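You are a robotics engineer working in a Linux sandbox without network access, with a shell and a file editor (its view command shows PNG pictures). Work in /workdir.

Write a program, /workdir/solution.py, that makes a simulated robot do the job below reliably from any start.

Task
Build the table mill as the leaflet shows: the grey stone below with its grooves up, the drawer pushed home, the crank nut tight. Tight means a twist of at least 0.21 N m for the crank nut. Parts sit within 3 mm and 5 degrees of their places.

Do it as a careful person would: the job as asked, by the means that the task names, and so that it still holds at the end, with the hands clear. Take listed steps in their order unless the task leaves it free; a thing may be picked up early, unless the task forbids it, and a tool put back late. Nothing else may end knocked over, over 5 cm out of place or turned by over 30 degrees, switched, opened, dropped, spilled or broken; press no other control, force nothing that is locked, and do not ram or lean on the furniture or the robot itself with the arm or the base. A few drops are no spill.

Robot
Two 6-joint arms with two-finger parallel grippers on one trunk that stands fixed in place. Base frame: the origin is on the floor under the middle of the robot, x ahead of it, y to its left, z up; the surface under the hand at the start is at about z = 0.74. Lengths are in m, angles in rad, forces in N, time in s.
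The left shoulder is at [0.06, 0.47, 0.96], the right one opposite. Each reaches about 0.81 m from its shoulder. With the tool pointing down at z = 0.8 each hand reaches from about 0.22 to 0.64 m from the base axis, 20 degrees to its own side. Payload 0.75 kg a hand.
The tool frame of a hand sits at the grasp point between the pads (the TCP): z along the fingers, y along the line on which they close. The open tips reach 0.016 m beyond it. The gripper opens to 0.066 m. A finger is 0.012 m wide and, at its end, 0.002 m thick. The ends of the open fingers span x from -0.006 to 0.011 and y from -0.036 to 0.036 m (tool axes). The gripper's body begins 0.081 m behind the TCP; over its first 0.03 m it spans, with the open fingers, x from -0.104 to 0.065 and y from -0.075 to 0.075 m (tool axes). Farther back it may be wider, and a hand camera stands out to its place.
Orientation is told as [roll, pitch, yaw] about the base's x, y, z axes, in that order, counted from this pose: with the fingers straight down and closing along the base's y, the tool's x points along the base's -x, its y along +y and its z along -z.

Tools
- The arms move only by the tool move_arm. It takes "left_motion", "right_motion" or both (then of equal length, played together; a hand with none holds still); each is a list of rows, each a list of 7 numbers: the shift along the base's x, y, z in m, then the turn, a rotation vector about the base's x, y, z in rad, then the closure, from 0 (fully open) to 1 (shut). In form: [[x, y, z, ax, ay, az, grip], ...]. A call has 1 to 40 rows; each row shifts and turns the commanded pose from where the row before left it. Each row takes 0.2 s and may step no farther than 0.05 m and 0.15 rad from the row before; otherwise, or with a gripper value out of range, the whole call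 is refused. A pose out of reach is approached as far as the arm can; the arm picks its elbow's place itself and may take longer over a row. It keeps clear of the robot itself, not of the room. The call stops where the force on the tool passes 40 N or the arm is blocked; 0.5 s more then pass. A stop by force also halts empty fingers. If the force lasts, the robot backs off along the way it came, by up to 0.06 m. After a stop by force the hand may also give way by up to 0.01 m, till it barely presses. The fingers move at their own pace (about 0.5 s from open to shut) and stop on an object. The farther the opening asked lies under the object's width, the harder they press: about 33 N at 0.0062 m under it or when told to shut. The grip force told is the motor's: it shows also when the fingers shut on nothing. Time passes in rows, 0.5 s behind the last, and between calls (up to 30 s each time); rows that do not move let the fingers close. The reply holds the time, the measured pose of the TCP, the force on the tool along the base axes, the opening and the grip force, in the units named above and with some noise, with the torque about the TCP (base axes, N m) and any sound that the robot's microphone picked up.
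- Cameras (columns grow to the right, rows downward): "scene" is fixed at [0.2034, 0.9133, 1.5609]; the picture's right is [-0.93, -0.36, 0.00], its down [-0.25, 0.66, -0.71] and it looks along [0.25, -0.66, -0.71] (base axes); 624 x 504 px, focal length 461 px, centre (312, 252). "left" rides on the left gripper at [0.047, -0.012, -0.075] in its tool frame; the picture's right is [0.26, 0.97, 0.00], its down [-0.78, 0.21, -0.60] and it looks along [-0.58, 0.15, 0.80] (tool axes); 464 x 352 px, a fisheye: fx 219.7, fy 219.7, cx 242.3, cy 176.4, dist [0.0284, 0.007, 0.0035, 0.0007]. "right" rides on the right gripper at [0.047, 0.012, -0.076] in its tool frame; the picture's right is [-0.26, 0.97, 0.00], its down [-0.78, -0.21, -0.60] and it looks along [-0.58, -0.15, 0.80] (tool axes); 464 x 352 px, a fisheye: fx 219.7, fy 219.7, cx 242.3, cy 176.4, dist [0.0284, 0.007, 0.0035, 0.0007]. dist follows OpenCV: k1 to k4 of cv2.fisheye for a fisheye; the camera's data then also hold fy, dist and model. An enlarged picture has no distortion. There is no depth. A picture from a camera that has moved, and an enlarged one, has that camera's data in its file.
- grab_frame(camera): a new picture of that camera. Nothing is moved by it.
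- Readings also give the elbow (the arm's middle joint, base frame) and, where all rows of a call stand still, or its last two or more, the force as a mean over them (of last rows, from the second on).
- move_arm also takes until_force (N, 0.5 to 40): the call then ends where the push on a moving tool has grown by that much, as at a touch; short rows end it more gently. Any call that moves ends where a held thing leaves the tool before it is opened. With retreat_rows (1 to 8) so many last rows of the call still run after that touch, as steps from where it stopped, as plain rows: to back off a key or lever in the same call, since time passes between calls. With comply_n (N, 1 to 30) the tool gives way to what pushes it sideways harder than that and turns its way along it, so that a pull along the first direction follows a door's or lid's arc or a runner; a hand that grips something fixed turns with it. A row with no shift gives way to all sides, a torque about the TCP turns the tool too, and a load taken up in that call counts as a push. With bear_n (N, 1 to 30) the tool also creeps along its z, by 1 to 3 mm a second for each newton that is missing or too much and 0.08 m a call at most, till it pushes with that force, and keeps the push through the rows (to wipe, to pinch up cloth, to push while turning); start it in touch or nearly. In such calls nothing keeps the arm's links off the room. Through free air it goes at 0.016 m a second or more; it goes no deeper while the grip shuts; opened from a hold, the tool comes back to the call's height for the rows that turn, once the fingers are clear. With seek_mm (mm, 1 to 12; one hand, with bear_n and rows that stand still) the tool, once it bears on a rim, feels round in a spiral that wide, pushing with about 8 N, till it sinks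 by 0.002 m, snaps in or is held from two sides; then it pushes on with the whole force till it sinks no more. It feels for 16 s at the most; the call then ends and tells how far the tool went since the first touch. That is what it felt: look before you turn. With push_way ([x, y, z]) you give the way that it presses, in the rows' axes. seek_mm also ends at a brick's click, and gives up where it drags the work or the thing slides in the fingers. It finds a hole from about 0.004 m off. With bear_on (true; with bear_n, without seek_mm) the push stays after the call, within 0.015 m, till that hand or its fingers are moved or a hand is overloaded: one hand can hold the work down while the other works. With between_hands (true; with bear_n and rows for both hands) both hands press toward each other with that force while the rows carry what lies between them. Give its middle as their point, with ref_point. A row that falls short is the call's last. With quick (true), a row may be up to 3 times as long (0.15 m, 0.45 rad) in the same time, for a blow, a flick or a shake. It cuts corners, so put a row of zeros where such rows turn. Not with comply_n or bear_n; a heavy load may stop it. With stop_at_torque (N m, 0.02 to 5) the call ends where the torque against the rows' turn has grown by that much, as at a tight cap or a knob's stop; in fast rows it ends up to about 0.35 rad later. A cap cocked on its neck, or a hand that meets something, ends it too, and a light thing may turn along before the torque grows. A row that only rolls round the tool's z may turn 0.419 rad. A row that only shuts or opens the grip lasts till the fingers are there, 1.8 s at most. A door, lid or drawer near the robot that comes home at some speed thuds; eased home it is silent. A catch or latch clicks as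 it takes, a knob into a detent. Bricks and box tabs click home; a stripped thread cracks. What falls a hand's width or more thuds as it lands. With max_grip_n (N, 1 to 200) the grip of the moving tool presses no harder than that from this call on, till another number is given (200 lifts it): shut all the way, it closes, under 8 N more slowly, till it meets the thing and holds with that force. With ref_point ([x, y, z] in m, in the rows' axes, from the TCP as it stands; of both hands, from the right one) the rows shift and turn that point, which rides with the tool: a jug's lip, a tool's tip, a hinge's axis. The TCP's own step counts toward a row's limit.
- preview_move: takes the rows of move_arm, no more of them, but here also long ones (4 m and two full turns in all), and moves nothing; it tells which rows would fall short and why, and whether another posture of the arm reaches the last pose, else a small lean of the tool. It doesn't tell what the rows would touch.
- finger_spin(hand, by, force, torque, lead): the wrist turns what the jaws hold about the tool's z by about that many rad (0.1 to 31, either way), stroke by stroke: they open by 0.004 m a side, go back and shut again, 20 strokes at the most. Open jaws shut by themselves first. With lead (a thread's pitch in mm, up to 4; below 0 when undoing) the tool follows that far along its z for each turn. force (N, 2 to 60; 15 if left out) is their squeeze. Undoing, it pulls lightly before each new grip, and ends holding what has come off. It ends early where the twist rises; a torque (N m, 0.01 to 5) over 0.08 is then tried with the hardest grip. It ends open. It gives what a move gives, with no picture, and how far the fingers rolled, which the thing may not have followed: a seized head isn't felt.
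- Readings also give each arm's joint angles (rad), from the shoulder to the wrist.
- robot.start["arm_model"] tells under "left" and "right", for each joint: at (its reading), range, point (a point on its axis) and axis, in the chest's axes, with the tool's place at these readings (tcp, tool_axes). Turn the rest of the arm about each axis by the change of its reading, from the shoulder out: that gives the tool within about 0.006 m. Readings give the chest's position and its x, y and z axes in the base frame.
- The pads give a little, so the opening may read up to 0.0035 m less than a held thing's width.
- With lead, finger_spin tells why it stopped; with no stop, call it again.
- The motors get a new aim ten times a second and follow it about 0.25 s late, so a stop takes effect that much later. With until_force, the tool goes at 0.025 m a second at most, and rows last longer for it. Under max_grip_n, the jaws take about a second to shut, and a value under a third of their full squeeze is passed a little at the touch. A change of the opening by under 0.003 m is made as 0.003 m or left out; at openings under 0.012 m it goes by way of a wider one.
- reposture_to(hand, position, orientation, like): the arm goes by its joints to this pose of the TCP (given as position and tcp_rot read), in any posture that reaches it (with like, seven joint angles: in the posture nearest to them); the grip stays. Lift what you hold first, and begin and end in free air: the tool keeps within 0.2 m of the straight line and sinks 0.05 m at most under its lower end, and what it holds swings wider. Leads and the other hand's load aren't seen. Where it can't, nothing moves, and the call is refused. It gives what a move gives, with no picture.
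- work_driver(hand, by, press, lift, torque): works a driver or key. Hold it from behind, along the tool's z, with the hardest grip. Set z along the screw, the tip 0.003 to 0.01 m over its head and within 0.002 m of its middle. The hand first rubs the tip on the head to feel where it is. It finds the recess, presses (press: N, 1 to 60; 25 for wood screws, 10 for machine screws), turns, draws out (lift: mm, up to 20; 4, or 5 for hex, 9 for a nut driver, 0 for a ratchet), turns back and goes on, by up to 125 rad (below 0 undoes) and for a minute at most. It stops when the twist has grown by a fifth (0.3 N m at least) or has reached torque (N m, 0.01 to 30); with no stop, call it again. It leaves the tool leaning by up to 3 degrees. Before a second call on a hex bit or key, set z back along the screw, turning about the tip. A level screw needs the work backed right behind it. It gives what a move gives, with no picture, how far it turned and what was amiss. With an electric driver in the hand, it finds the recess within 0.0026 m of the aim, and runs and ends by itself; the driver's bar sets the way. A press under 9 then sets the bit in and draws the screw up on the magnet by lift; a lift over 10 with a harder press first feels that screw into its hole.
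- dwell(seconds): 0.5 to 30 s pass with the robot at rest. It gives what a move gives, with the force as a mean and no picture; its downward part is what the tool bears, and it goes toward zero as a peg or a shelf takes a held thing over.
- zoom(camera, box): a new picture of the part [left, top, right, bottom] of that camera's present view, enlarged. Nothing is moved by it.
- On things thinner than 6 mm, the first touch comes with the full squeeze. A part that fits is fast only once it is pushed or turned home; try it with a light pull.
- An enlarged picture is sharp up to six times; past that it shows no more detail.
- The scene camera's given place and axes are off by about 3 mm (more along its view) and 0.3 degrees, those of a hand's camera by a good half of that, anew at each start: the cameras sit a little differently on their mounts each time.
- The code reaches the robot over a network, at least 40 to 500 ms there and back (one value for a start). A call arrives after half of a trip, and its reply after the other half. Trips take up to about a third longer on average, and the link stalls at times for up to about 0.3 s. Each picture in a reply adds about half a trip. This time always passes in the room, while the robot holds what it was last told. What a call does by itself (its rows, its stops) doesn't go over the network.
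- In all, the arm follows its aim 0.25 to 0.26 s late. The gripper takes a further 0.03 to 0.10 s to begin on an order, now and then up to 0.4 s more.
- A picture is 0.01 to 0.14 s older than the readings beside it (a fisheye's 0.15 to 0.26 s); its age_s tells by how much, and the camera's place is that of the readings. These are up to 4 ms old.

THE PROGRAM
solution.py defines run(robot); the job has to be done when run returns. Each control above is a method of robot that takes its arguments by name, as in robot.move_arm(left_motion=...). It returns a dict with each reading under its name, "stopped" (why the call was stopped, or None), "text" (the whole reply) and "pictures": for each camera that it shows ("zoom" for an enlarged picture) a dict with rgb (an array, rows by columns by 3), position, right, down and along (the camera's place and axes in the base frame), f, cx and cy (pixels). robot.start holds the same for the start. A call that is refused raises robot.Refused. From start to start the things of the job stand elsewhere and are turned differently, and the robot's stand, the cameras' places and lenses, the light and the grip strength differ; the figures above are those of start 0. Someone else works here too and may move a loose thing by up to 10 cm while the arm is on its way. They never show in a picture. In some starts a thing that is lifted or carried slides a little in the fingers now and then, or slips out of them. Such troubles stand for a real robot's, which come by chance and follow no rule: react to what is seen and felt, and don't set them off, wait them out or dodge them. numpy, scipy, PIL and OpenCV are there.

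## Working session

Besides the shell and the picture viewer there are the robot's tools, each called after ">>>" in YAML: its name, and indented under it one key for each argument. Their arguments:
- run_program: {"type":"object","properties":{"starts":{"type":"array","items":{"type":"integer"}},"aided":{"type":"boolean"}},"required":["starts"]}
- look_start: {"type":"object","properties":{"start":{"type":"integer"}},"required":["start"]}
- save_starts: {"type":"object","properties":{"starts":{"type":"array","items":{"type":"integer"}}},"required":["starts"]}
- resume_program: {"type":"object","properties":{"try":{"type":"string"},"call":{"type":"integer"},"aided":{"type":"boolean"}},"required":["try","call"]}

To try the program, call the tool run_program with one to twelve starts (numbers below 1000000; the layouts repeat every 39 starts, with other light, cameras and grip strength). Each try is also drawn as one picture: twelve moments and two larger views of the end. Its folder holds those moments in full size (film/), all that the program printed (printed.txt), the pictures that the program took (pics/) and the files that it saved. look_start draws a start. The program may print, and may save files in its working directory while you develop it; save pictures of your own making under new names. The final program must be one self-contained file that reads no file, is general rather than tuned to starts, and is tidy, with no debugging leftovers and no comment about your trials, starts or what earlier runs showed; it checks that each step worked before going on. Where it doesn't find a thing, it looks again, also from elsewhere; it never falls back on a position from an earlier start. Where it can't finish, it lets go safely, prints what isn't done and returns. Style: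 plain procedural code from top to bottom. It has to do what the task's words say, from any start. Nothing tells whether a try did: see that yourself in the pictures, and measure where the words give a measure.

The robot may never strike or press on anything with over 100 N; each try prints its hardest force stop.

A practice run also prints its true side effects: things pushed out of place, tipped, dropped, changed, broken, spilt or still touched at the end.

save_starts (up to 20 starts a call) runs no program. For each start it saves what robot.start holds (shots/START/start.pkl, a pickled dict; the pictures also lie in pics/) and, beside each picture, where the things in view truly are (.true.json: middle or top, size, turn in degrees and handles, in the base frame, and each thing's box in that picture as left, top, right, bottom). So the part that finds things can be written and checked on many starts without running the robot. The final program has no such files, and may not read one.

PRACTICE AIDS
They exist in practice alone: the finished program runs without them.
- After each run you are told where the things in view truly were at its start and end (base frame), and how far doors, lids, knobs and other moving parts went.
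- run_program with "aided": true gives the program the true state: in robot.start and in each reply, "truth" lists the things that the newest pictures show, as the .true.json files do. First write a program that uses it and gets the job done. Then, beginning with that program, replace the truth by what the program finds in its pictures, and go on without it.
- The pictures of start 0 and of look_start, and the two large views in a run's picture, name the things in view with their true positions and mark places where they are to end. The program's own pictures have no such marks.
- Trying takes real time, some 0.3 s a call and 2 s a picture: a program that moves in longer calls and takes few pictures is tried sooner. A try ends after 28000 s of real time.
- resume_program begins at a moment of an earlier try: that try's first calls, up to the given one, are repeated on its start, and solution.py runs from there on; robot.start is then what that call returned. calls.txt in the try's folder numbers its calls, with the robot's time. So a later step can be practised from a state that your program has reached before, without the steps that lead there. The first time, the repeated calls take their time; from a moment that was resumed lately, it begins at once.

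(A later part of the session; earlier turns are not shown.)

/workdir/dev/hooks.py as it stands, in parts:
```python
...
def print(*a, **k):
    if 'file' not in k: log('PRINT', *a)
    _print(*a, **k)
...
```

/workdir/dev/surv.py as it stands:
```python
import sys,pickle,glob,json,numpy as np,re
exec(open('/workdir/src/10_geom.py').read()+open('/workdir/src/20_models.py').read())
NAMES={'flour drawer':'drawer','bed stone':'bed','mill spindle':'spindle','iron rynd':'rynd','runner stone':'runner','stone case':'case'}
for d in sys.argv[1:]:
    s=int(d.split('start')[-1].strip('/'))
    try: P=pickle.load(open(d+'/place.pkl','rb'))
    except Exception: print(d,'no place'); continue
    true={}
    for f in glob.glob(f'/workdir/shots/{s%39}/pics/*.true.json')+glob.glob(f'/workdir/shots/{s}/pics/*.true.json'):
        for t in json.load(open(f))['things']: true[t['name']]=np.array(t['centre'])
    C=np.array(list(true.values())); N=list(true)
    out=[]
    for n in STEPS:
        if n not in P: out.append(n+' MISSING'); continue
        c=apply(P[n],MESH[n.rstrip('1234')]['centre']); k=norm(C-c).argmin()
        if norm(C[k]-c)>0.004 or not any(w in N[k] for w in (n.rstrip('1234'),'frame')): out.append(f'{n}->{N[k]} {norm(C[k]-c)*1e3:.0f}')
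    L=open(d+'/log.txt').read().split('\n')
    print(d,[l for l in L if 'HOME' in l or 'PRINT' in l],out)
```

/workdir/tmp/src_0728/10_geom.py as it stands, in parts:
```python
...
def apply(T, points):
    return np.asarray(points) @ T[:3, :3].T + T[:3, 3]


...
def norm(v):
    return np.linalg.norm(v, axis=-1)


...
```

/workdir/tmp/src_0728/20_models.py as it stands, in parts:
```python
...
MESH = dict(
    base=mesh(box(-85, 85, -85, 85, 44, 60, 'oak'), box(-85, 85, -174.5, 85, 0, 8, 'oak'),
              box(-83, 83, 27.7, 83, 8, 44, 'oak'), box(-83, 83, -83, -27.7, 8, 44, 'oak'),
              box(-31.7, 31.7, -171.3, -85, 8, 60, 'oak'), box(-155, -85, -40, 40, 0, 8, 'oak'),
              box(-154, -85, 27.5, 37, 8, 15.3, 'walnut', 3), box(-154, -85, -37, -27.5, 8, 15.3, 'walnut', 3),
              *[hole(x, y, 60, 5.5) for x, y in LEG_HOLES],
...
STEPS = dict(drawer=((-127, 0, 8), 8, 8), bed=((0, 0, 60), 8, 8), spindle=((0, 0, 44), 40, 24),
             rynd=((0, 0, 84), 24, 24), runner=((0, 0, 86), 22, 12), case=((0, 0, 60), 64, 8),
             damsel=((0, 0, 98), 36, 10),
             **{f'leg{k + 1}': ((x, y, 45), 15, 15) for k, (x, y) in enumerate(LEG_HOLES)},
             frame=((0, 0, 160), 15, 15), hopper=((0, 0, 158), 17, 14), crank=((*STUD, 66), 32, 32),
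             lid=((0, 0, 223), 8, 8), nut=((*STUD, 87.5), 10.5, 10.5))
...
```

>>> run_program:
  starts: [14,15,16,39,100,113,126,139,178,23]

```text
start 14: the program ran to its end; ended at 201 s after 49 calls; force stops 0; side effects: none; picture: runs/036_start14/film.png
truly, at the start (base frame, m): flour drawer middle [0.408, -0.184, 0.768], turned 174.0 degrees; bed stone middle [0.56, 0.335, 0.764], turned -90.0 degrees; mill spindle middle [0.35, 0.52, 0.784], turned -90.0 degrees; iron rynd middle [0.314, 0.27, 0.759], turned -137.0 degrees; runner stone middle [0.442, 0.34, 0.767], turned 83.0 degrees; stone case middle [0.553, 0.564, 0.789], turned 135.0 degrees; brass damsel middle [0.334, 0.614, 0.749], turned 164.0 degrees; turned leg middle [0.35, -0.165, 0.817], turned -90.0 degrees; turned leg middle [0.35, -0.215, 0.817], turned -90.0 degrees; turned leg middle [0.35, -0.265, 0.817], turned -90.0 degrees; turned leg middle [0.35, -0.315, 0.817], turned -90.0 degrees; hopper frame middle [0.516, -0.326, 0.758], turned -97.0 degrees; mill hopper middle [0.565, -0.105, 0.788], turned -90.0 degrees; hopper lid middle [0.455, -0.075, 0.767], turned -90.0 degrees; crank handle middle [0.296, 0.086, 0.775], turned 105.0 degrees; crank nut middle [0.36, 0.025, 0.761], turned -90.0 degrees
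truly, at the end (base frame, m): flour drawer middle [0.408, -0.184, 0.768], turned 174.0 degrees; bed stone middle [0.56, 0.335, 0.764], turned -90.0 degrees; mill spindle middle [0.35, 0.52, 0.784], turned -90.0 degrees; iron rynd middle [0.314, 0.27, 0.759], turned -137.0 degrees; runner stone middle [0.442, 0.34, 0.767], turned 83.0 degrees; stone case middle [0.553, 0.564, 0.789], turned 135.0 degrees; brass damsel middle [0.334, 0.614, 0.749], turned 164.0 degrees; turned leg middle [0.35, -0.165, 0.817], turned -90.0 degrees; turned leg middle [0.35, -0.215, 0.817], turned -90.0 degrees; turned leg middle [0.35, -0.265, 0.817], turned -90.0 degrees; turned leg middle [0.35, -0.315, 0.817], turned -90.0 degrees; hopper frame middle [0.516, -0.326, 0.758], turned -97.0 degrees; mill hopper middle [0.565, -0.105, 0.788], turned -90.0 degrees; hopper lid middle [0.455, -0.075, 0.767], turned -90.0 degrees; crank handle middle [0.296, 0.086, 0.775], turned 105.0 degrees; crank nut middle [0.36, 0.025, 0.761], turned -90.0 degrees

start 15: the program ran to its end; ended at 89 s after 33 calls; force stops 0; side effects: none; picture: runs/036_start15/film.png
truly, at the start (base frame, m): flour drawer middle [0.3, -0.097, 0.768], turned 93.0 degrees; bed stone middle [0.588, 0.335, 0.764], turned 99.0 degrees; mill spindle middle [0.35, 0.52, 0.784], turned -90.0 degrees; iron rynd middle [0.459, 0.362, 0.759], turned 112.0 degrees; runner stone middle [0.347, 0.335, 0.767], turned 90.0 degrees; stone case middle [0.569, 0.526, 0.789], turned 166.0 degrees; brass damsel middle [0.287, 0.462, 0.779], turned -44.0 degrees; turned leg middle [0.35, -0.165, 0.817], turned -90.0 degrees; turned leg middle [0.35, -0.215, 0.817], turned -90.0 degrees; turned leg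 middle [0.35, -0.265, 0.817], turned -90.0 degrees; turned leg middle [0.35, -0.315, 0.817], turned -90.0 degrees; hopper frame middle [0.572, -0.324, 0.758], turned -110.0 degrees; mill hopper middle [0.619, -0.119, 0.788], turned -178.0 degrees; hopper lid middle [0.483, -0.145, 0.767], turned 13.0 degrees; crank handle middle [0.377, 0.595, 0.772], turned 47.0 degrees; crank nut middle [0.36, 0.025, 0.761], turned -90.0 degrees
truly, at the end (base frame, m): flour drawer middle [0.3, -0.097, 0.768], turned 93.0 degrees; bed stone middle [0.588, 0.335, 0.764], turned 99.0 degrees; mill spindle middle [0.35, 0.52, 0.784], turned -90.0 degrees; iron rynd middle [0.459, 0.362, 0.759], turned 112.0 degrees; runner stone middle [0.347, 0.335, 0.767], turned 90.0 degrees; stone case middle [0.569, 0.526, 0.789], turned 166.0 degrees; brass damsel middle [0.287, 0.462, 0.779], turned -44.0 degrees; turned leg middle [0.35, -0.165, 0.817], turned -90.0 degrees; turned leg middle [0.35, -0.215, 0.817], turned -90.0 degrees; turned leg middle [0.35, -0.265, 0.817], turned -90.0 degrees; turned leg middle [0.35, -0.315, 0.817], turned -90.0 degrees; hopper frame middle [0.572, -0.324, 0.758], turned -110.0 degrees; mill hopper middle [0.619, -0.119, 0.788], turned -178.0 degrees; hopper lid middle [0.483, -0.145, 0.767], turned 13.0 degrees; crank handle middle [0.377, 0.595, 0.772], turned 47.0 degrees; crank nut middle [0.36, 0.025, 0.761], turned -90.0 degrees

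start 16: the program ran to its end; ended at 102 s after 34 calls; force stops 0; side effects: none; picture: runs/036_start16/film.png
truly, at the start (base frame, m): flour drawer middle [0.334, -0.146, 0.768], turned -40.0 degrees; bed stone middle [0.607, 0.3, 0.764], turned -160.0 degrees; mill spindle middle [0.35, 0.47, 0.784], turned -90.0 degrees; iron rynd middle [0.422, 0.386, 0.759], turned -92.0 degrees; runner stone middle [0.415, 0.285, 0.767], turned -90.0 degrees; stone case middle [0.578, 0.47, 0.789], turned 164.0 degrees; brass damsel middle [0.46, 0.453, 0.779], turned 164.0 degrees; turned leg middle [0.35, -0.215, 0.817], turned -90.0 degrees; turned leg middle [0.35, -0.265, 0.817], turned -90.0 degrees; turned leg middle [0.35, -0.315, 0.817], turned -90.0 degrees; turned leg middle [0.35, -0.365, 0.817], turned -90.0 degrees; hopper frame middle [0.582, -0.386, 0.758], turned -92.0 degrees; mill hopper middle [0.608, -0.195, 0.788], turned 138.0 degrees; hopper lid middle [0.455, -0.125, 0.767], turned -90.0 degrees; crank handle middle [0.297, 0.17, 0.775], turned 55.0 degrees; crank nut middle [0.36, -0.025, 0.761], turned -90.0 degrees
truly, at the end (base frame, m): flour drawer middle [0.334, -0.146, 0.768], turned -40.0 degrees; bed stone middle [0.607, 0.3, 0.764], turned -160.0 degrees; mill spindle middle [0.35, 0.47, 0.784], turned -90.0 degrees; iron rynd middle [0.422, 0.386, 0.759], turned -92.0 degrees; runner stone middle [0.415, 0.285, 0.767], turned -90.0 degrees; stone case middle [0.578, 0.47, 0.789], turned 164.0 degrees; brass damsel middle [0.46, 0.453, 0.779], turned 164.0 degrees; turned leg middle [0.35, -0.215, 0.817], turned -90.0 degrees; turned leg middle [0.35, -0.265, 0.817], turned -90.0 degrees; turned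 leg middle [0.35, -0.315, 0.817], turned -90.0 degrees; turned leg middle [0.35, -0.365, 0.817], turned -90.0 degrees; hopper frame middle [0.582, -0.386, 0.758], turned -92.0 degrees; mill hopper middle [0.608, -0.195, 0.788], turned 138.0 degrees; hopper lid middle [0.455, -0.125, 0.767], turned -90.0 degrees; crank handle middle [0.297, 0.17, 0.775], turned 55.0 degrees; crank nut middle [0.36, -0.025, 0.761], turned -90.0 degrees

start 39: the program ran to its end; ended at 109 s after 34 calls; force stops 0; side effects: none; picture: runs/036_start39/film.png
truly, at the start (base frame, m): flour drawer middle [0.305, -0.043, 0.768], turned 116.0 degrees; bed stone middle [0.597, 0.356, 0.764], turned -52.0 degrees; mill spindle middle [0.35, 0.52, 0.784], turned -90.0 degrees; iron rynd middle [0.296, 0.436, 0.759], turned 98.0 degrees; runner stone middle [0.424, 0.34, 0.767], turned 158.0 degrees; stone case middle [0.54, 0.53, 0.789], turned -103.0 degrees; brass damsel middle [0.393, 0.47, 0.779], turned 149.0 degrees; turned leg middle [0.35, -0.165, 0.817], turned -90.0 degrees; turned leg middle [0.35, -0.215, 0.817], turned -90.0 degrees; turned leg middle [0.35, -0.265, 0.817], turned -90.0 degrees; turned leg middle [0.35, -0.315, 0.817], turned -90.0 degrees; hopper frame middle [0.521, -0.32, 0.758], turned 8.0 degrees; mill hopper middle [0.627, -0.109, 0.788], turned -151.0 degrees; hopper lid middle [0.455, -0.075, 0.767], turned -90.0 degrees; crank handle middle [0.291, 0.558, 0.775], turned 65.0 degrees; crank nut middle [0.36, 0.025, 0.761], turned -90.0 degrees
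truly, at the end (base frame, m): flour drawer middle [0.305, -0.043, 0.768], turned 116.0 degrees; bed stone middle [0.597, 0.356, 0.764], turned -52.0 degrees; mill spindle middle [0.35, 0.52, 0.784], turned -90.0 degrees; iron rynd middle [0.296, 0.436, 0.759], turned 98.0 degrees; runner stone middle [0.424, 0.34, 0.767], turned 158.0 degrees; stone case middle [0.54, 0.53, 0.789], turned -103.0 degrees; brass damsel middle [0.393, 0.47, 0.779], turned 149.0 degrees; turned leg middle [0.35, -0.165, 0.817], turned -90.0 degrees; turned leg middle [0.35, -0.215, 0.817], turned -90.0 degrees; turned leg middle [0.35, -0.265, 0.817], turned -90.0 degrees; turned leg middle [0.35, -0.315, 0.817], turned -90.0 degrees; hopper frame middle [0.521, -0.32, 0.758], turned 8.0 degrees; mill hopper middle [0.627, -0.109, 0.788], turned -151.0 degrees; hopper lid middle [0.455, -0.075, 0.767], turned -90.0 degrees; crank handle middle [0.291, 0.558, 0.775], turned 65.0 degrees; crank nut middle [0.36, 0.025, 0.761], turned -90.0 degrees

start 100: the program ran to its end; ended at 174 s after 41 calls; force stops 0; side effects: none; picture: runs/036_start100/film.png
truly, at the start (base frame, m): flour drawer middle [0.294, -0.072, 0.768], turned 159.0 degrees; bed stone middle [0.56, 0.335, 0.764], turned -90.0 degrees; mill spindle middle [0.35, 0.52, 0.784], turned -90.0 degrees; iron rynd middle [0.304, 0.114, 0.759], turned -168.0 degrees; runner stone middle [0.433, 0.314, 0.767], turned -169.0 degrees; stone case middle [0.441, 0.547, 0.789], turned -89.0 degrees; brass damsel middle [0.323, 0.487, 0.779], turned 142.0 degrees; turned leg middle [0.35, -0.165, 0.817], turned -90.0 degrees; turned leg middle [0.35, -0.215, 0.817], turned -90.0 degrees; turned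 leg middle [0.35, -0.265, 0.817], turned -90.0 degrees; turned leg middle [0.35, -0.315, 0.817], turned -90.0 degrees; hopper frame middle [0.517, -0.309, 0.758], turned 179.0 degrees; mill hopper middle [0.565, -0.105, 0.788], turned -90.0 degrees; hopper lid middle [0.455, -0.075, 0.767], turned -90.0 degrees; crank handle middle [0.316, 0.337, 0.775], turned -90.0 degrees; crank nut middle [0.36, 0.025, 0.761], turned -90.0 degrees
truly, at the end (base frame, m): flour drawer middle [0.294, -0.072, 0.768], turned 159.0 degrees; bed stone middle [0.56, 0.335, 0.764], turned -90.0 degrees; mill spindle middle [0.35, 0.52, 0.784], turned -90.0 degrees; iron rynd middle [0.304, 0.114, 0.759], turned -168.0 degrees; runner stone middle [0.433, 0.314, 0.767], turned -169.0 degrees; stone case middle [0.441, 0.547, 0.789], turned -89.0 degrees; brass damsel middle [0.323, 0.487, 0.779], turned 142.0 degrees; turned leg middle [0.35, -0.165, 0.817], turned -90.0 degrees; turned leg middle [0.35, -0.215, 0.817], turned -90.0 degrees; turned leg middle [0.35, -0.265, 0.817], turned -90.0 degrees; turned leg middle [0.35, -0.315, 0.817], turned -90.0 degrees; hopper frame middle [0.517, -0.309, 0.758], turned 179.0 degrees; mill hopper middle [0.565, -0.105, 0.788], turned -90.0 degrees; hopper lid middle [0.455, -0.075, 0.767], turned -90.0 degrees; crank handle middle [0.316, 0.337, 0.775], turned -90.0 degrees; crank nut middle [0.36, 0.025, 0.761], turned -90.0 degrees

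start 113: the program ran to its end; ended at 98 s after 34 calls; force stops 0; side effects: none; picture: runs/036_start113/film.png
truly, at the start (base frame, m): flour drawer middle [0.316, -0.061, 0.768], turned 22.0 degrees; bed stone middle [0.611, 0.357, 0.764], turned -104.0 degrees; mill spindle middle [0.35, 0.52, 0.784], turned -90.0 degrees; iron rynd middle [0.344, 0.569, 0.759], turned 113.0 degrees; runner stone middle [0.412, 0.403, 0.767], turned -176.0 degrees; stone case middle [0.593, 0.556, 0.787], turned -103.0 degrees; brass damsel middle [0.457, 0.521, 0.779], turned -75.0 degrees; turned leg middle [0.35, -0.165, 0.817], turned -90.0 degrees; turned leg middle [0.35, -0.215, 0.817], turned -90.0 degrees; turned leg middle [0.35, -0.265, 0.817], turned -90.0 degrees; turned leg middle [0.35, -0.315, 0.817], turned -90.0 degrees; hopper frame middle [0.5, -0.318, 0.758], turned -79.0 degrees; mill hopper middle [0.629, -0.101, 0.788], turned -178.0 degrees; hopper lid middle [0.455, -0.075, 0.767], turned -90.0 degrees; crank handle middle [0.316, 0.336, 0.775], turned -90.0 degrees; crank nut middle [0.36, 0.025, 0.761], turned -90.0 degrees
truly, at the end (base frame, m): flour drawer middle [0.316, -0.061, 0.768], turned 22.0 degrees; bed stone middle [0.611, 0.357, 0.764], turned -104.0 degrees; mill spindle middle [0.35, 0.52, 0.784], turned -90.0 degrees; iron rynd middle [0.344, 0.569, 0.759], turned 113.0 degrees; runner stone middle [0.412, 0.403, 0.767], turned -176.0 degrees; stone case middle [0.593, 0.556, 0.787], turned -103.0 degrees; brass damsel middle [0.457, 0.521, 0.779], turned -75.0 degrees; turned leg middle [0.35, -0.165, 0.817], turned -90.0 degrees; turned leg middle [0.35, -0.215, 0.817], turned -90.0 degrees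; turned leg middle [0.35, -0.265, 0.817], turned -90.0 degrees; turned leg middle [0.35, -0.315, 0.817], turned -90.0 degrees; hopper frame middle [0.5, -0.318, 0.758], turned -79.0 degrees; mill hopper middle [0.629, -0.101, 0.788], turned -178.0 degrees; hopper lid middle [0.455, -0.075, 0.767], turned -90.0 degrees; crank handle middle [0.316, 0.336, 0.775], turned -90.0 degrees; crank nut middle [0.36, 0.025, 0.761], turned -90.0 degrees

start 126: the program ran to its end; ended at 209 s after 49 calls; force stops 0; side effects: none; picture: runs/036_start126/film.png
truly, at the start (base frame, m): flour drawer middle [0.348, -0.08, 0.768], turned -90.0 degrees; bed stone middle [0.534, 0.357, 0.764], turned -176.0 degrees; mill spindle middle [0.35, 0.52, 0.784], turned -90.0 degrees; iron rynd middle [0.325, 0.585, 0.757], turned -68.0 degrees; runner stone middle [0.415, 0.335, 0.767], turned -90.0 degrees; stone case middle [0.59, 0.572, 0.786], turned -169.0 degrees; brass damsel middle [0.291, 0.223, 0.779], turned 143.0 degrees; turned leg middle [0.35, -0.165, 0.817], turned -90.0 degrees; turned leg middle [0.35, -0.215, 0.817], turned -90.0 degrees; turned leg middle [0.35, -0.265, 0.817], turned -90.0 degrees; turned leg middle [0.35, -0.315, 0.817], turned -90.0 degrees; hopper frame middle [0.513, -0.311, 0.758], turned 94.0 degrees; mill hopper middle [0.565, -0.105, 0.788], turned -90.0 degrees; hopper lid middle [0.455, -0.075, 0.767], turned -90.0 degrees; crank handle middle [0.436, 0.558, 0.775], turned 13.0 degrees; crank nut middle [0.36, 0.025, 0.761], turned -90.0 degrees
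truly, at the end (base frame, m): flour drawer middle [0.348, -0.08, 0.768], turned -90.0 degrees; bed stone middle [0.534, 0.357, 0.764], turned -176.0 degrees; mill spindle middle [0.35, 0.52, 0.784], turned -90.0 degrees; iron rynd middle [0.325, 0.585, 0.757], turned -68.0 degrees; runner stone middle [0.415, 0.335, 0.767], turned -90.0 degrees; stone case middle [0.59, 0.572, 0.786], turned -169.0 degrees; brass damsel middle [0.291, 0.223, 0.779], turned 143.0 degrees; turned leg middle [0.35, -0.165, 0.817], turned -90.0 degrees; turned leg middle [0.35, -0.215, 0.817], turned -90.0 degrees; turned leg middle [0.35, -0.265, 0.817], turned -90.0 degrees; turned leg middle [0.35, -0.315, 0.817], turned -90.0 degrees; hopper frame middle [0.513, -0.311, 0.758], turned 94.0 degrees; mill hopper middle [0.565, -0.105, 0.788], turned -90.0 degrees; hopper lid middle [0.455, -0.075, 0.767], turned -90.0 degrees; crank handle middle [0.436, 0.558, 0.775], turned 13.0 degrees; crank nut middle [0.36, 0.025, 0.761], turned -90.0 degrees

start 139: the program ran to its end; ended at 163 s after 41 calls; force stops 0; side effects: none; picture: runs/036_start139/film.png
truly, at the start (base frame, m): flour drawer middle [0.294, -0.072, 0.768], turned 159.0 degrees; bed stone middle [0.56, 0.335, 0.764], turned -90.0 degrees; mill spindle middle [0.35, 0.52, 0.784], turned -90.0 degrees; iron rynd middle [0.304, 0.114, 0.759], turned -168.0 degrees; runner stone middle [0.433, 0.314, 0.767], turned -169.0 degrees; stone case middle [0.441, 0.547, 0.789], turned -89.0 degrees; brass damsel middle [0.323, 0.487, 0.779], turned 142.0 degrees; turned leg middle [0.35, -0.165, 0.817], turned -90.0 degrees; turned leg middle [0.35, -0.215, 0.817], turned -90.0 degrees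; turned leg middle [0.35, -0.265, 0.817], turned -90.0 degrees; turned leg middle [0.35, -0.315, 0.817], turned -90.0 degrees; hopper frame middle [0.517, -0.309, 0.758], turned 179.0 degrees; mill hopper middle [0.565, -0.105, 0.788], turned -90.0 degrees; hopper lid middle [0.455, -0.075, 0.767], turned -90.0 degrees; crank handle middle [0.316, 0.337, 0.775], turned -90.0 degrees; crank nut middle [0.36, 0.025, 0.761], turned -90.0 degrees
truly, at the end (base frame, m): flour drawer middle [0.294, -0.072, 0.768], turned 159.0 degrees; bed stone middle [0.56, 0.335, 0.764], turned -90.0 degrees; mill spindle middle [0.35, 0.52, 0.784], turned -90.0 degrees; iron rynd middle [0.304, 0.114, 0.759], turned -168.0 degrees; runner stone middle [0.433, 0.314, 0.767], turned -169.0 degrees; stone case middle [0.441, 0.547, 0.789], turned -89.0 degrees; brass damsel middle [0.323, 0.487, 0.779], turned 142.0 degrees; turned leg middle [0.35, -0.165, 0.817], turned -90.0 degrees; turned leg middle [0.35, -0.215, 0.817], turned -90.0 degrees; turned leg middle [0.35, -0.265, 0.817], turned -90.0 degrees; turned leg middle [0.35, -0.315, 0.817], turned -90.0 degrees; hopper frame middle [0.517, -0.309, 0.758], turned 179.0 degrees; mill hopper middle [0.565, -0.105, 0.788], turned -90.0 degrees; hopper lid middle [0.455, -0.075, 0.767], turned -90.0 degrees; crank handle middle [0.316, 0.337, 0.775], turned -90.0 degrees; crank nut middle [0.36, 0.025, 0.761], turned -90.0 degrees

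start 178: the program ran to its end; ended at 158 s after 41 calls; force stops 0; side effects: none; picture: runs/036_start178/film.png
truly, at the start (base frame, m): flour drawer middle [0.293, -0.072, 0.768], turned 159.0 degrees; bed stone middle [0.56, 0.335, 0.764], turned -90.0 degrees; mill spindle middle [0.35, 0.52, 0.784], turned -90.0 degrees; iron rynd middle [0.304, 0.114, 0.759], turned -168.0 degrees; runner stone middle [0.433, 0.314, 0.767], turned -170.0 degrees; stone case middle [0.441, 0.547, 0.789], turned -89.0 degrees; brass damsel middle [0.323, 0.487, 0.779], turned 142.0 degrees; turned leg middle [0.35, -0.165, 0.817], turned -90.0 degrees; turned leg middle [0.35, -0.215, 0.817], turned -90.0 degrees; turned leg middle [0.35, -0.265, 0.817], turned -90.0 degrees; turned leg middle [0.35, -0.315, 0.817], turned -90.0 degrees; hopper frame middle [0.517, -0.309, 0.758], turned 179.0 degrees; mill hopper middle [0.565, -0.105, 0.788], turned -90.0 degrees; hopper lid middle [0.455, -0.075, 0.767], turned -90.0 degrees; crank handle middle [0.316, 0.336, 0.775], turned -90.0 degrees; crank nut middle [0.36, 0.025, 0.761], turned -90.0 degrees
truly, at the end (base frame, m): flour drawer middle [0.293, -0.072, 0.768], turned 159.0 degrees; bed stone middle [0.56, 0.335, 0.764], turned -90.0 degrees; mill spindle middle [0.35, 0.52, 0.784], turned -90.0 degrees; iron rynd middle [0.304, 0.114, 0.759], turned -168.0 degrees; runner stone middle [0.433, 0.314, 0.767], turned -170.0 degrees; stone case middle [0.441, 0.547, 0.789], turned -89.0 degrees; brass damsel middle [0.323, 0.487, 0.779], turned 142.0 degrees; turned leg middle [0.35, -0.165, 0.817], turned -90.0 degrees; turned leg middle [0.35, -0.215, 0.817], turned -90.0 degrees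; turned leg middle [0.35, -0.265, 0.817], turned -90.0 degrees; turned leg middle [0.35, -0.315, 0.817], turned -90.0 degrees; hopper frame middle [0.517, -0.309, 0.758], turned 179.0 degrees; mill hopper middle [0.565, -0.105, 0.788], turned -90.0 degrees; hopper lid middle [0.455, -0.075, 0.767], turned -90.0 degrees; crank handle middle [0.316, 0.336, 0.775], turned -90.0 degrees; crank nut middle [0.36, 0.025, 0.761], turned -90.0 degrees

start 23: the program ran to its end; ended at 224 s after 49 calls; force stops 0; side effects: none; picture: runs/036_start23/film.png
truly, at the start (base frame, m): flour drawer middle [0.3, 0.182, 0.768], turned 54.0 degrees; bed stone middle [0.571, 0.351, 0.764], turned -58.0 degrees; mill spindle middle [0.35, 0.52, 0.784], turned -90.0 degrees; iron rynd middle [0.319, 0.47, 0.759], turned 80.0 degrees; runner stone middle [0.415, 0.335, 0.767], turned -90.0 degrees; stone case middle [0.584, 0.532, 0.789], turned 72.0 degrees; brass damsel middle [0.375, 0.577, 0.779], turned 128.0 degrees; turned leg middle [0.35, -0.165, 0.817], turned -90.0 degrees; turned leg middle [0.35, -0.215, 0.817], turned -90.0 degrees; turned leg middle [0.35, -0.265, 0.817], turned -90.0 degrees; turned leg middle [0.35, -0.315, 0.817], turned -90.0 degrees; hopper frame middle [0.484, -0.269, 0.758], turned -109.0 degrees; mill hopper middle [0.695, -0.082, 0.778], turned 18.0 degrees; hopper lid middle [0.455, -0.075, 0.767], turned -90.0 degrees; crank handle middle [0.282, 0.316, 0.775], turned -77.0 degrees; crank nut middle [0.36, 0.025, 0.761], turned -90.0 degrees
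truly, at the end (base frame, m): flour drawer middle [0.3, 0.182, 0.768], turned 54.0 degrees; bed stone middle [0.571, 0.351, 0.764], turned -58.0 degrees; mill spindle middle [0.35, 0.52, 0.784], turned -90.0 degrees; iron rynd middle [0.319, 0.47, 0.759], turned 80.0 degrees; runner stone middle [0.415, 0.335, 0.767], turned -90.0 degrees; stone case middle [0.584, 0.532, 0.789], turned 72.0 degrees; brass damsel middle [0.375, 0.577, 0.779], turned 128.0 degrees; turned leg middle [0.35, -0.165, 0.817], turned -90.0 degrees; turned leg middle [0.35, -0.215, 0.817], turned -90.0 degrees; turned leg middle [0.35, -0.265, 0.817], turned -90.0 degrees; turned leg middle [0.35, -0.315, 0.817], turned -90.0 degrees; hopper frame middle [0.484, -0.269, 0.758], turned -109.0 degrees; mill hopper middle [0.695, -0.082, 0.778], turned 18.0 degrees; hopper lid middle [0.455, -0.075, 0.767], turned -90.0 degrees; crank handle middle [0.282, 0.316, 0.775], turned -77.0 degrees; crank nut middle [0.36, 0.025, 0.761], turned -90.0 degrees
```

```bash
cd /workdir; python3 dev/surv.py runs/036_* | cut -c1-250; cat tmp/mem.txt | tail -8; for s in 100 126; do grep -h "finds\|measure.*False" runs/036_start$s/log.txt | grep -v "True 0.[6-9]" | cut -c1-150 | head -24; done
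```

```text
runs/036_start100 ['[41 174 98] HOME [110.9 174.4] [110.9 -174.4]'] ['drawer->flour drawer 6', 'bed->bed stone 6', 'spindle->mill spindle 6', 'rynd->iron rynd 6', 'runner->runner stone 6', 'case->stone case 6', 'damsel->brass damsel 6', 'leg1->flour 
runs/036_start113 ['[34 98 51] HOME [-36.9 754] [111.1 -174.3]'] ['drawer->flour drawer 6', 'bed->bed stone 6', 'spindle->mill spindle 4', 'rynd->iron rynd 5', 'runner->runner stone 5', 'case->stone case 5', 'damsel->brass damsel 4', 'leg1->flour dra
runs/036_start126 ['[49 208 107] HOME [111 174.4] [196.1 -737.4]'] ['drawer->flour drawer 15', 'bed->bed stone 7', 'spindle->mill spindle 8', 'rynd->iron rynd 9', 'runner->runner stone 7', 'case->stone case 8', 'damsel->brass damsel 7', 'leg1->flour 
runs/036_start139 ['[41 162 67] HOME [196.2 737.5] [111.1 -174.3]'] ['drawer->flour drawer 15', 'bed->bed stone 17', 'spindle->mill spindle 17', 'rynd->iron rynd 16', 'runner->runner stone 17', 'case->stone case 17', 'damsel->brass damsel 17', 'leg1-
runs/036_start14 ['[49 200 102] HOME [196.1 737.5] [196.1 -737.3]'] ['drawer->flour drawer 6', 'bed->bed stone 5', 'spindle->mill spindle 6', 'rynd->iron rynd 6', 'runner->runner stone 5', 'case->stone case 5', 'damsel MISSING', 'leg1->flour drawer 8
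runs/036_start15 ['[33 89 54] HOME [111.2 174.4] [111.2 -174.4]'] ['drawer->flour drawer 4', 'leg1->flour drawer 101', 'leg2->turned leg 97', 'leg3->turned leg 47', 'frame->hopper frame 5', 'hopper->mill hopper 4', 'lid->hopper lid 5']
runs/036_start16 ['[34 102 63] HOME [111.2 174.3] [-36.8 -754]'] ['bed->bed stone 15', 'spindle->mill spindle 15', 'rynd->iron rynd 15', 'runner->runner stone 16', 'case->stone case 15', 'damsel->brass damsel 15', 'leg1->flour drawer 95', 'leg2->turn
runs/036_start178 ['[41 157 64] HOME [196.2 737.5] [111.1 -174.3]'] ['drawer->flour drawer 5', 'bed->bed stone 5', 'spindle->mill spindle 5', 'rynd->iron rynd 4', 'runner->runner stone 5', 'case->stone case 5', 'damsel->brass damsel 5', 'leg1->flour 
runs/036_start23 ['[49 224 129] HOME [111 174.5] [111 -174.3]'] ['drawer->flour drawer 8', 'bed->bed stone 7', 'spindle->mill spindle 8', 'rynd->iron rynd 8', 'runner->runner stone 7', 'case->stone case 7', 'damsel->brass damsel 7', 'leg1->turned leg
runs/036_start39 ['[34 108 52] HOME [-36.9 753.9] [111.1 -174.4]'] ['drawer->flour drawer 7', 'bed->bed stone 9', 'spindle->mill spindle 8', 'rynd->iron rynd 7', 'runner->runner stone 8', 'case->stone case 8', 'damsel->brass damsel 8', 'leg1->flour d
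               total        used        free      shared  buff/cache   available
Mem:            3984        3154         662          13         399         830
Swap:              0           0           0
[11 10 25]  finds bed False 0.51@[440. 317.] 0.34@[560. 340.] 0.34@[416. 327.] 0.27@[428. 566.] 0.24@[439. -59.]
[11 10 25]  finds crank False 0.44@[308. 342.] 0.44@[312. 343.] 0.42@[319. 343.] 0.22@[356. 531.] 0.22@[303. -48.]
[11 10 25]  finds damsel True 0.53@[324. 493.] 0.32@[303. 305.] 0.22@[435. 608.] 0.20@[310. 497.] 0.19@[484. -89.]
[11 10 25]  finds hopper True 0.54@[ 564. -100.] 0.54@[ 564. -100.] 0.54@[ 565. -100.] 0.28@[ 723. -163.] 0.22@[420. 572.]
[33 89 52]  finds bed False 0.44@[561. 340.] 0.44@[561. 340.] 0.11@[449. -77.] 0.09@[304. 544.] 0.09@[ 355. -284.]
[33 89 52]  finds crank False 0.49@[317. 343.] 0.49@[317. 343.] 0.30@[309. 342.] 0.13@[630. 635.] 0.13@[ 436. -334.]
[35 115 58]  finds bed False 0.13@[ 217. -138.] 0.11@[448. -77.] 0.09@[234. 26.] 0.09@[449. -62.] 0.08@[273. -66.]
[35 115 58]  finds crank False 0.12@[284. 28.] 0.11@[280. 98.] 0.11@[281. 101.] 0.10@[280. 109.] 0.10@[280. 24.]
[35 115 81]  finds bed False 0.09@[416. -44.] 0.09@[416. -44.] 0.08@[448. -62.] 0.06@[423. 122.] 0.06@[439. -65.]
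[35 115 81]  finds crank False 0.20@[423. -71.] 0.20@[422. -71.] 0.17@[ 453. -101.] 0.17@[ 230. -151.] 0.12@[304. 74.]
[37 148 85]  finds bed False 0.16@[227. 308.] 0.12@[258. 351.] 0.12@[316. 343.] 0.11@[493. 205.] 0.11@[470. 205.]
[37 148 85]  finds crank True 0.54@[316. 342.] 0.54@[316. 342.] 0.54@[316. 343.] 0.24@[354. 321.] 0.09@[387. 333.]
[37 148 89]  finds bed False 0.43@[494. 317.] 0.40@[494. 317.] 0.32@[470. 324.] 0.24@[463. 326.] 0.18@[250. 296.]
[39 158 91]  finds bed False 0.14@[631. -66.] 0.12@[528. 9.] 0.11@[527. -10.] 0.11@[604. 116.] 0.10@[ 537. -106.]
[39 158 94]  finds bed False 0.17@[ 727. -136.] 0.17@[ 725. -139.] 0.08@[ 714. -131.] 0.07@[ 661. -103.] 0.05@[657. 19.]
[41 174 98]  finds bed True 0.55@[561. 341.] 0.55@[561. 341.] 0.51@[561. 341.] 0.13@[731. 207.] 0.13@[495. 301.]
[41 174 98]  finds bed True 0.55@[561. 341.] 0.55@[561. 341.] 0.51@[561. 341.] 0.44@[561. 340.] 0.44@[561. 340.]
[41 174 98]  finds crank True 0.54@[316. 342.] 0.54@[316. 342.] 0.54@[316. 343.] 0.49@[317. 343.] 0.49@[317. 343.]
[11 11 26]  finds damsel False 0.50@[293. 229.] 0.35@[445. -79.] 0.24@[ 436. -382.] 0.22@[311. -78.] 0.22@[323. -65.]
[11 11 26]  finds nut True 0.56@[361. 30.] 0.56@[361. 30.] 0.55@[361. 30.] 0.34@[432. 557.] 0.33@[432. 557.]
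[11 11 26]  finds rynd False 0.50@[331. 592.] 0.28@[550. 338.] 0.27@[522. 338.] 0.26@[328. 580.] 0.25@[ 438. -384.]
[33 97 43]  finds damsel False 0.51@[293. 229.] 0.51@[293. 229.] 0.18@[239. 207.] 0.11@[ 240. -200.] 0.11@[312. -77.]
[33 97 43]  finds rynd True 0.53@[331. 591.] 0.52@[331. 591.] 0.52@[331. 591.] 0.28@[333. 583.] 0.21@[ 443. -382.]
[35 115 45]  finds damsel False 0.11@[312. -77.] 0.11@[292. 105.] 0.10@[282. 30.] 0.10@[295. 117.] 0.09@[294. 62.]
[35 115 53]  finds damsel False 0.21@[292. 59.] 0.20@[293. 120.] 0.20@[293. 73.] 0.18@[290. 94.] 0.18@[290. 119.]
[37 130 55]  finds damsel False 0.50@[293. 229.] 0.50@[293. 229.] 0.16@[239. 207.] 0.15@[254. 270.] 0.14@[280. 150.]
[37 130 61]  finds damsel False 0.38@[293. 228.] 0.38@[293. 228.] 0.23@[291. 161.] 0.22@[291. 151.] 0.22@[291. 163.]
[39 142 63]  finds damsel False 0.08@[ 532. -155.] 0.08@[ 517. -149.] 0.07@[ 507. -150.] 0.04@[ 493. -135.] 0.04@[543. -51.]
[39 142 68]  finds damsel False 0.10@[ 527. -151.] 0.09@[ 494. -141.] 0.06@[ 516. -143.] 0.05@[520. -84.] 0.05@[518. -91.]
[41 158 72]  finds damsel False 0.13@[556. 324.] 0.13@[507. 354.] 0.13@[555. 323.] 0.12@[546. 372.] 0.12@[555. 361.]
[41 158 77]  finds damsel False 0.16@[553. 377.] 0.14@[549. 319.] 0.13@[552. 348.] 0.11@[525. 347.] 0.10@[710. 208.]
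[43 170 79]  finds damsel False 0.12@[ 423. -388.] 0.10@[ 240. -201.] 0.08@[ 331. -325.] 0.06@[ 340. -265.] 0.05@[ 337. -200.]
[43 170 86]  finds damsel False 0.16@[ 240. -181.] 0.15@[ 240. -184.] 0.14@[ 424. -389.] 0.14@[ 433. -371.] 0.11@[ 330. -325.]
[45 182 88]  finds damsel False 0.07@[ 511. -152.] 0.06@[ 561. -154.] 0.05@[ 589. -371.] 0.05@[ 589. -372.] 0.04@[ 547. -164.]
[45 182 94]  finds damsel False 0.14@[ 499. -263.] 0.13@[ 577. -393.] 0.12@[ 579. -155.] 0.12@[ 578. -155.] 0.11@[ 495. -259.]
[47 196 96]  finds damsel False 0.12@[238. 555.] 0.10@[355. 525.] 0.10@[355. 525.] 0.10@[360. 541.] 0.08@[244. 480.]
[47 196 102]  finds damsel False 0.19@[250. 639.] 0.19@[250. 640.] 0.17@[250. 643.] 0.17@[237. 557.] 0.15@[229. 424.]
[49 208 104]  finds damsel False 0.13@[607. 593.] 0.12@[589. 582.] 0.11@[521. 404.] 0.10@[610. 605.] 0.09@[521. 406.]
[49 208 107]  finds damsel False 0.19@[588. 579.] 0.13@[624. 635.] 0.12@[609. 602.] 0.10@[568. 543.] 0.09@[628. 624.]
[49 208 107]  finds damsel True 0.51@[293. 229.] 0.51@[293. 229.] 0.50@[293. 229.] 0.50@[293. 229.] 0.38@[293. 228.]
[49 208 107]  finds rynd True 0.53@[331. 591.] 0.52@[331. 591.] 0.52@[331. 591.] 0.28@[333. 583.] 0.21@[ 443. -382.]
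```

```bash
cd /workdir && cat > dev/surv.py <<'E'
import sys,pickle,glob,json,numpy as np,re
exec(open('/workdir/src/10_geom.py').read()+open('/workdir/src/20_models.py').read())
for d in sys.argv[1:]:
    s=int(d.split('start')[-1].strip('/'))
    P=pickle.load(open(d+'/place.pkl','rb'))
    true={}
    for f in glob.glob(f'/workdir/shots/{s%39}/pics/*.true.json'):
        for t in json.load(open(f))['things']: true[t['name']]=np.array(t['centre'])
    key=dict(drawer='flour drawer',bed='bed stone',rynd='iron rynd',runner='runner stone',case='stone case',damsel='brass damsel',frame='hopper frame',hopper='mill hopper',lid='hopper lid',crank='crank handle',nut='crank nut')
    off={n:(apply(P[n],MESH[n]['centre'])-true[k])*1e3 for n,k in key.items() if n in P and k in true}
    med=np.median(list(off.values()),0)
    print(s,med.round(1),[n+' MISSING' for n in STEPS if n not in P],[(n,(o-med).round(1)) for n,o in off.items() if norm(o-med)>3])
E
python3 dev/surv.py runs/036_* | cut -c1-250; grep -h "finds damsel" runs/036_start14/log.txt | cut -c1-130; grep -h "finds hopper" runs/036_start23/log.txt | cut -c1-130 | tail -8
```

```text
100 [-0.6  5.6 -0.1] [] []
113 [ 2.5 -4.6  0. ] [] []
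126 [3.8 5.4 0.1] [] [('drawer', array([10.4, -0.4,  0.5])), ('frame', array([-5.3, -1.8,  0.7])), ('hopper', array([-3.4, -1.6,  0.3])), ('lid', array([-3. , -0.4,  0.4]))]
139 [15.4 -4.3  0.2] [] []
14 [-4.   4.   0.1] ['damsel MISSING'] []
15 [ 1.4 -2.7 -0. ] [] []
16 [-10.2 -11.4   0.3] [] [('drawer', array([ 8. , 10.3,  0.3])), ('lid', array([209.4, -24. ,  -2.8]))]
178 [ 2.5 -4.1  0.1] [] []
23 [-4.9 -5.6 -0.2] [] [('crank', array([ 0.4, -3.3, -3.6]))]
39 [ 0.1  7.4 -0. ] [] [('frame', array([ 5.2, -1. , -0.7])), ('hopper', array([3.6, 0.5, 0.1])), ('lid', array([2.9, 0. , 0.7]))]
[11 11 26]  finds damsel False 0.33@[436. -78.] 0.31@[ 503. -370.] 0.27@[ 535. -374.] 0.25@[ 416. -383.] 0.21@[455. -70.]
[33 101 40]  finds damsel False 0.21@[325. 603.] 0.16@[ 225. -200.] 0.16@[226. 208.] 0.15@[ 237. -202.] 0.14@[ 423. -370.]
[35 116 43]  finds damsel False 0.16@[ 239. -124.] 0.14@[241. -20.] 0.13@[240. 39.] 0.10@[226. -24.] 0.10@[240. -7.]
[35 116 50]  finds damsel False 0.19@[ 237. -128.] 0.18@[ 238. -123.] 0.17@[ 237. -124.] 0.16@[239. 4.] 0.16@[ 237. -153.]
[37 133 52]  finds damsel False 0.16@[267. 148.] 0.16@[226. 208.] 0.15@[238. 296.] 0.13@[240. 212.] 0.12@[289. 195.]
[37 133 58]  finds damsel False 0.24@[286. 162.] 0.22@[286. 157.] 0.20@[286. 177.] 0.20@[267. 141.] 0.19@[286. 181.]
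[39 143 60]  finds damsel False 0.10@[ 505. -154.] 0.09@[ 551. -152.] 0.08@[ 517. -151.] 0.08@[ 518. -154.] 0.07@[ 504. -137.]
[39 143 64]  finds damsel False 0.14@[ 562. -151.] 0.11@[ 512. -150.] 0.07@[ 498. -131.] 0.07@[ 504. -139.] 0.06@[ 494. -125.]
[41 154 67]  finds damsel False 0.20@[713. 309.] 0.19@[697. 318.] 0.18@[729. 300.] 0.18@[726. 307.] 0.17@[708. 312.]
[41 154 73]  finds damsel False 0.23@[728. 326.] 0.21@[722. 304.] 0.21@[724. 306.] 0.20@[727. 298.] 0.20@[726. 297.]
[43 166 75]  finds damsel False 0.16@[ 420. -370.] 0.14@[ 223. -201.] 0.14@[ 419. -386.] 0.13@[ 242. -232.] 0.13@[ 237. -204.]
[43 166 80]  finds damsel False 0.24@[ 421. -386.] 0.21@[ 238. -262.] 0.19@[ 239. -235.] 0.16@[ 239. -318.] 0.15@[ 239. -289.]
[45 177 82]  finds damsel False 0.10@[ 558. -156.] 0.08@[ 500. -378.] 0.07@[ 505. -153.] 0.07@[ 503. -158.] 0.07@[ 539. -151.]
[45 177 87]  finds damsel False 0.20@[ 566. -389.] 0.19@[ 568. -388.] 0.17@[ 572. -387.] 0.17@[ 497. -376.] 0.17@[ 592. -388.]
[47 188 89]  finds damsel False 0.20@[324. 603.] 0.19@[332. 596.] 0.17@[326. 615.] 0.14@[326. 618.] 0.10@[312. 604.]
[47 188 95]  finds damsel False 0.38@[332. 619.] 0.37@[331. 619.] 0.37@[331. 619.] 0.25@[221. 414.] 0.23@[323. 606.]
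[49 200 96]  finds damsel False 0.19@[726. 399.] 0.19@[729. 398.] 0.17@[726. 388.] 0.16@[728. 411.] 0.16@[731. 430.]
[49 200 102]  finds damsel False 0.19@[730. 388.] 0.07@[626. 533.] 0.04@[646. 525.] 0.01@[584. 590.] 0.00@[587. 618.]
[49 200 102]  finds damsel False 0.38@[332. 619.] 0.37@[331. 619.] 0.37@[331. 619.] 0.25@[221. 414.] 0.24@[ 421. -386.]
[33 93 47]  finds hopper False 0.24@[723. 481.] 0.23@[718. 469.] 0.21@[720. 471.] 0.16@[716. 378.] 0.15@[730. 409.]
[35 113 52]  finds hopper False 0.15@[ 224. -127.] 0.12@[250. -21.] 0.11@[249. -13.] 0.11@[249. -24.] 0.06@[ 291. -163.]
[35 113 65]  finds hopper False 0.18@[ 294. -163.] 0.14@[220. -1.] 0.14@[223. 6.] 0.14@[239. -4.] 0.14@[222. -40.]
[37 135 69]  finds hopper False 0.11@[223. 314.] 0.10@[222. 308.] 0.07@[241. 211.] 0.07@[388. 356.] 0.07@[295. 143.]
[37 135 77]  finds hopper False 0.19@[236. 149.] 0.15@[236. 148.] 0.13@[441. 330.] 0.11@[218. 197.] 0.08@[373. 141.]
[39 150 81]  finds hopper False 0.20@[689. -83.] 0.18@[688. -81.] 0.17@[693. -79.] 0.15@[651. -88.] 0.08@[627. -67.]
[39 150 90]  finds hopper True 0.65@[690. -87.] 0.64@[690. -87.] 0.64@[690. -87.] 0.21@[ 711. -137.] 0.16@[658. 4.]
[49 224 129]  finds hopper True 0.65@[690. -87.] 0.64@[690. -87.] 0.64@[690. -87.] 0.24@[723. 481.] 0.23@[718. 469.]
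```

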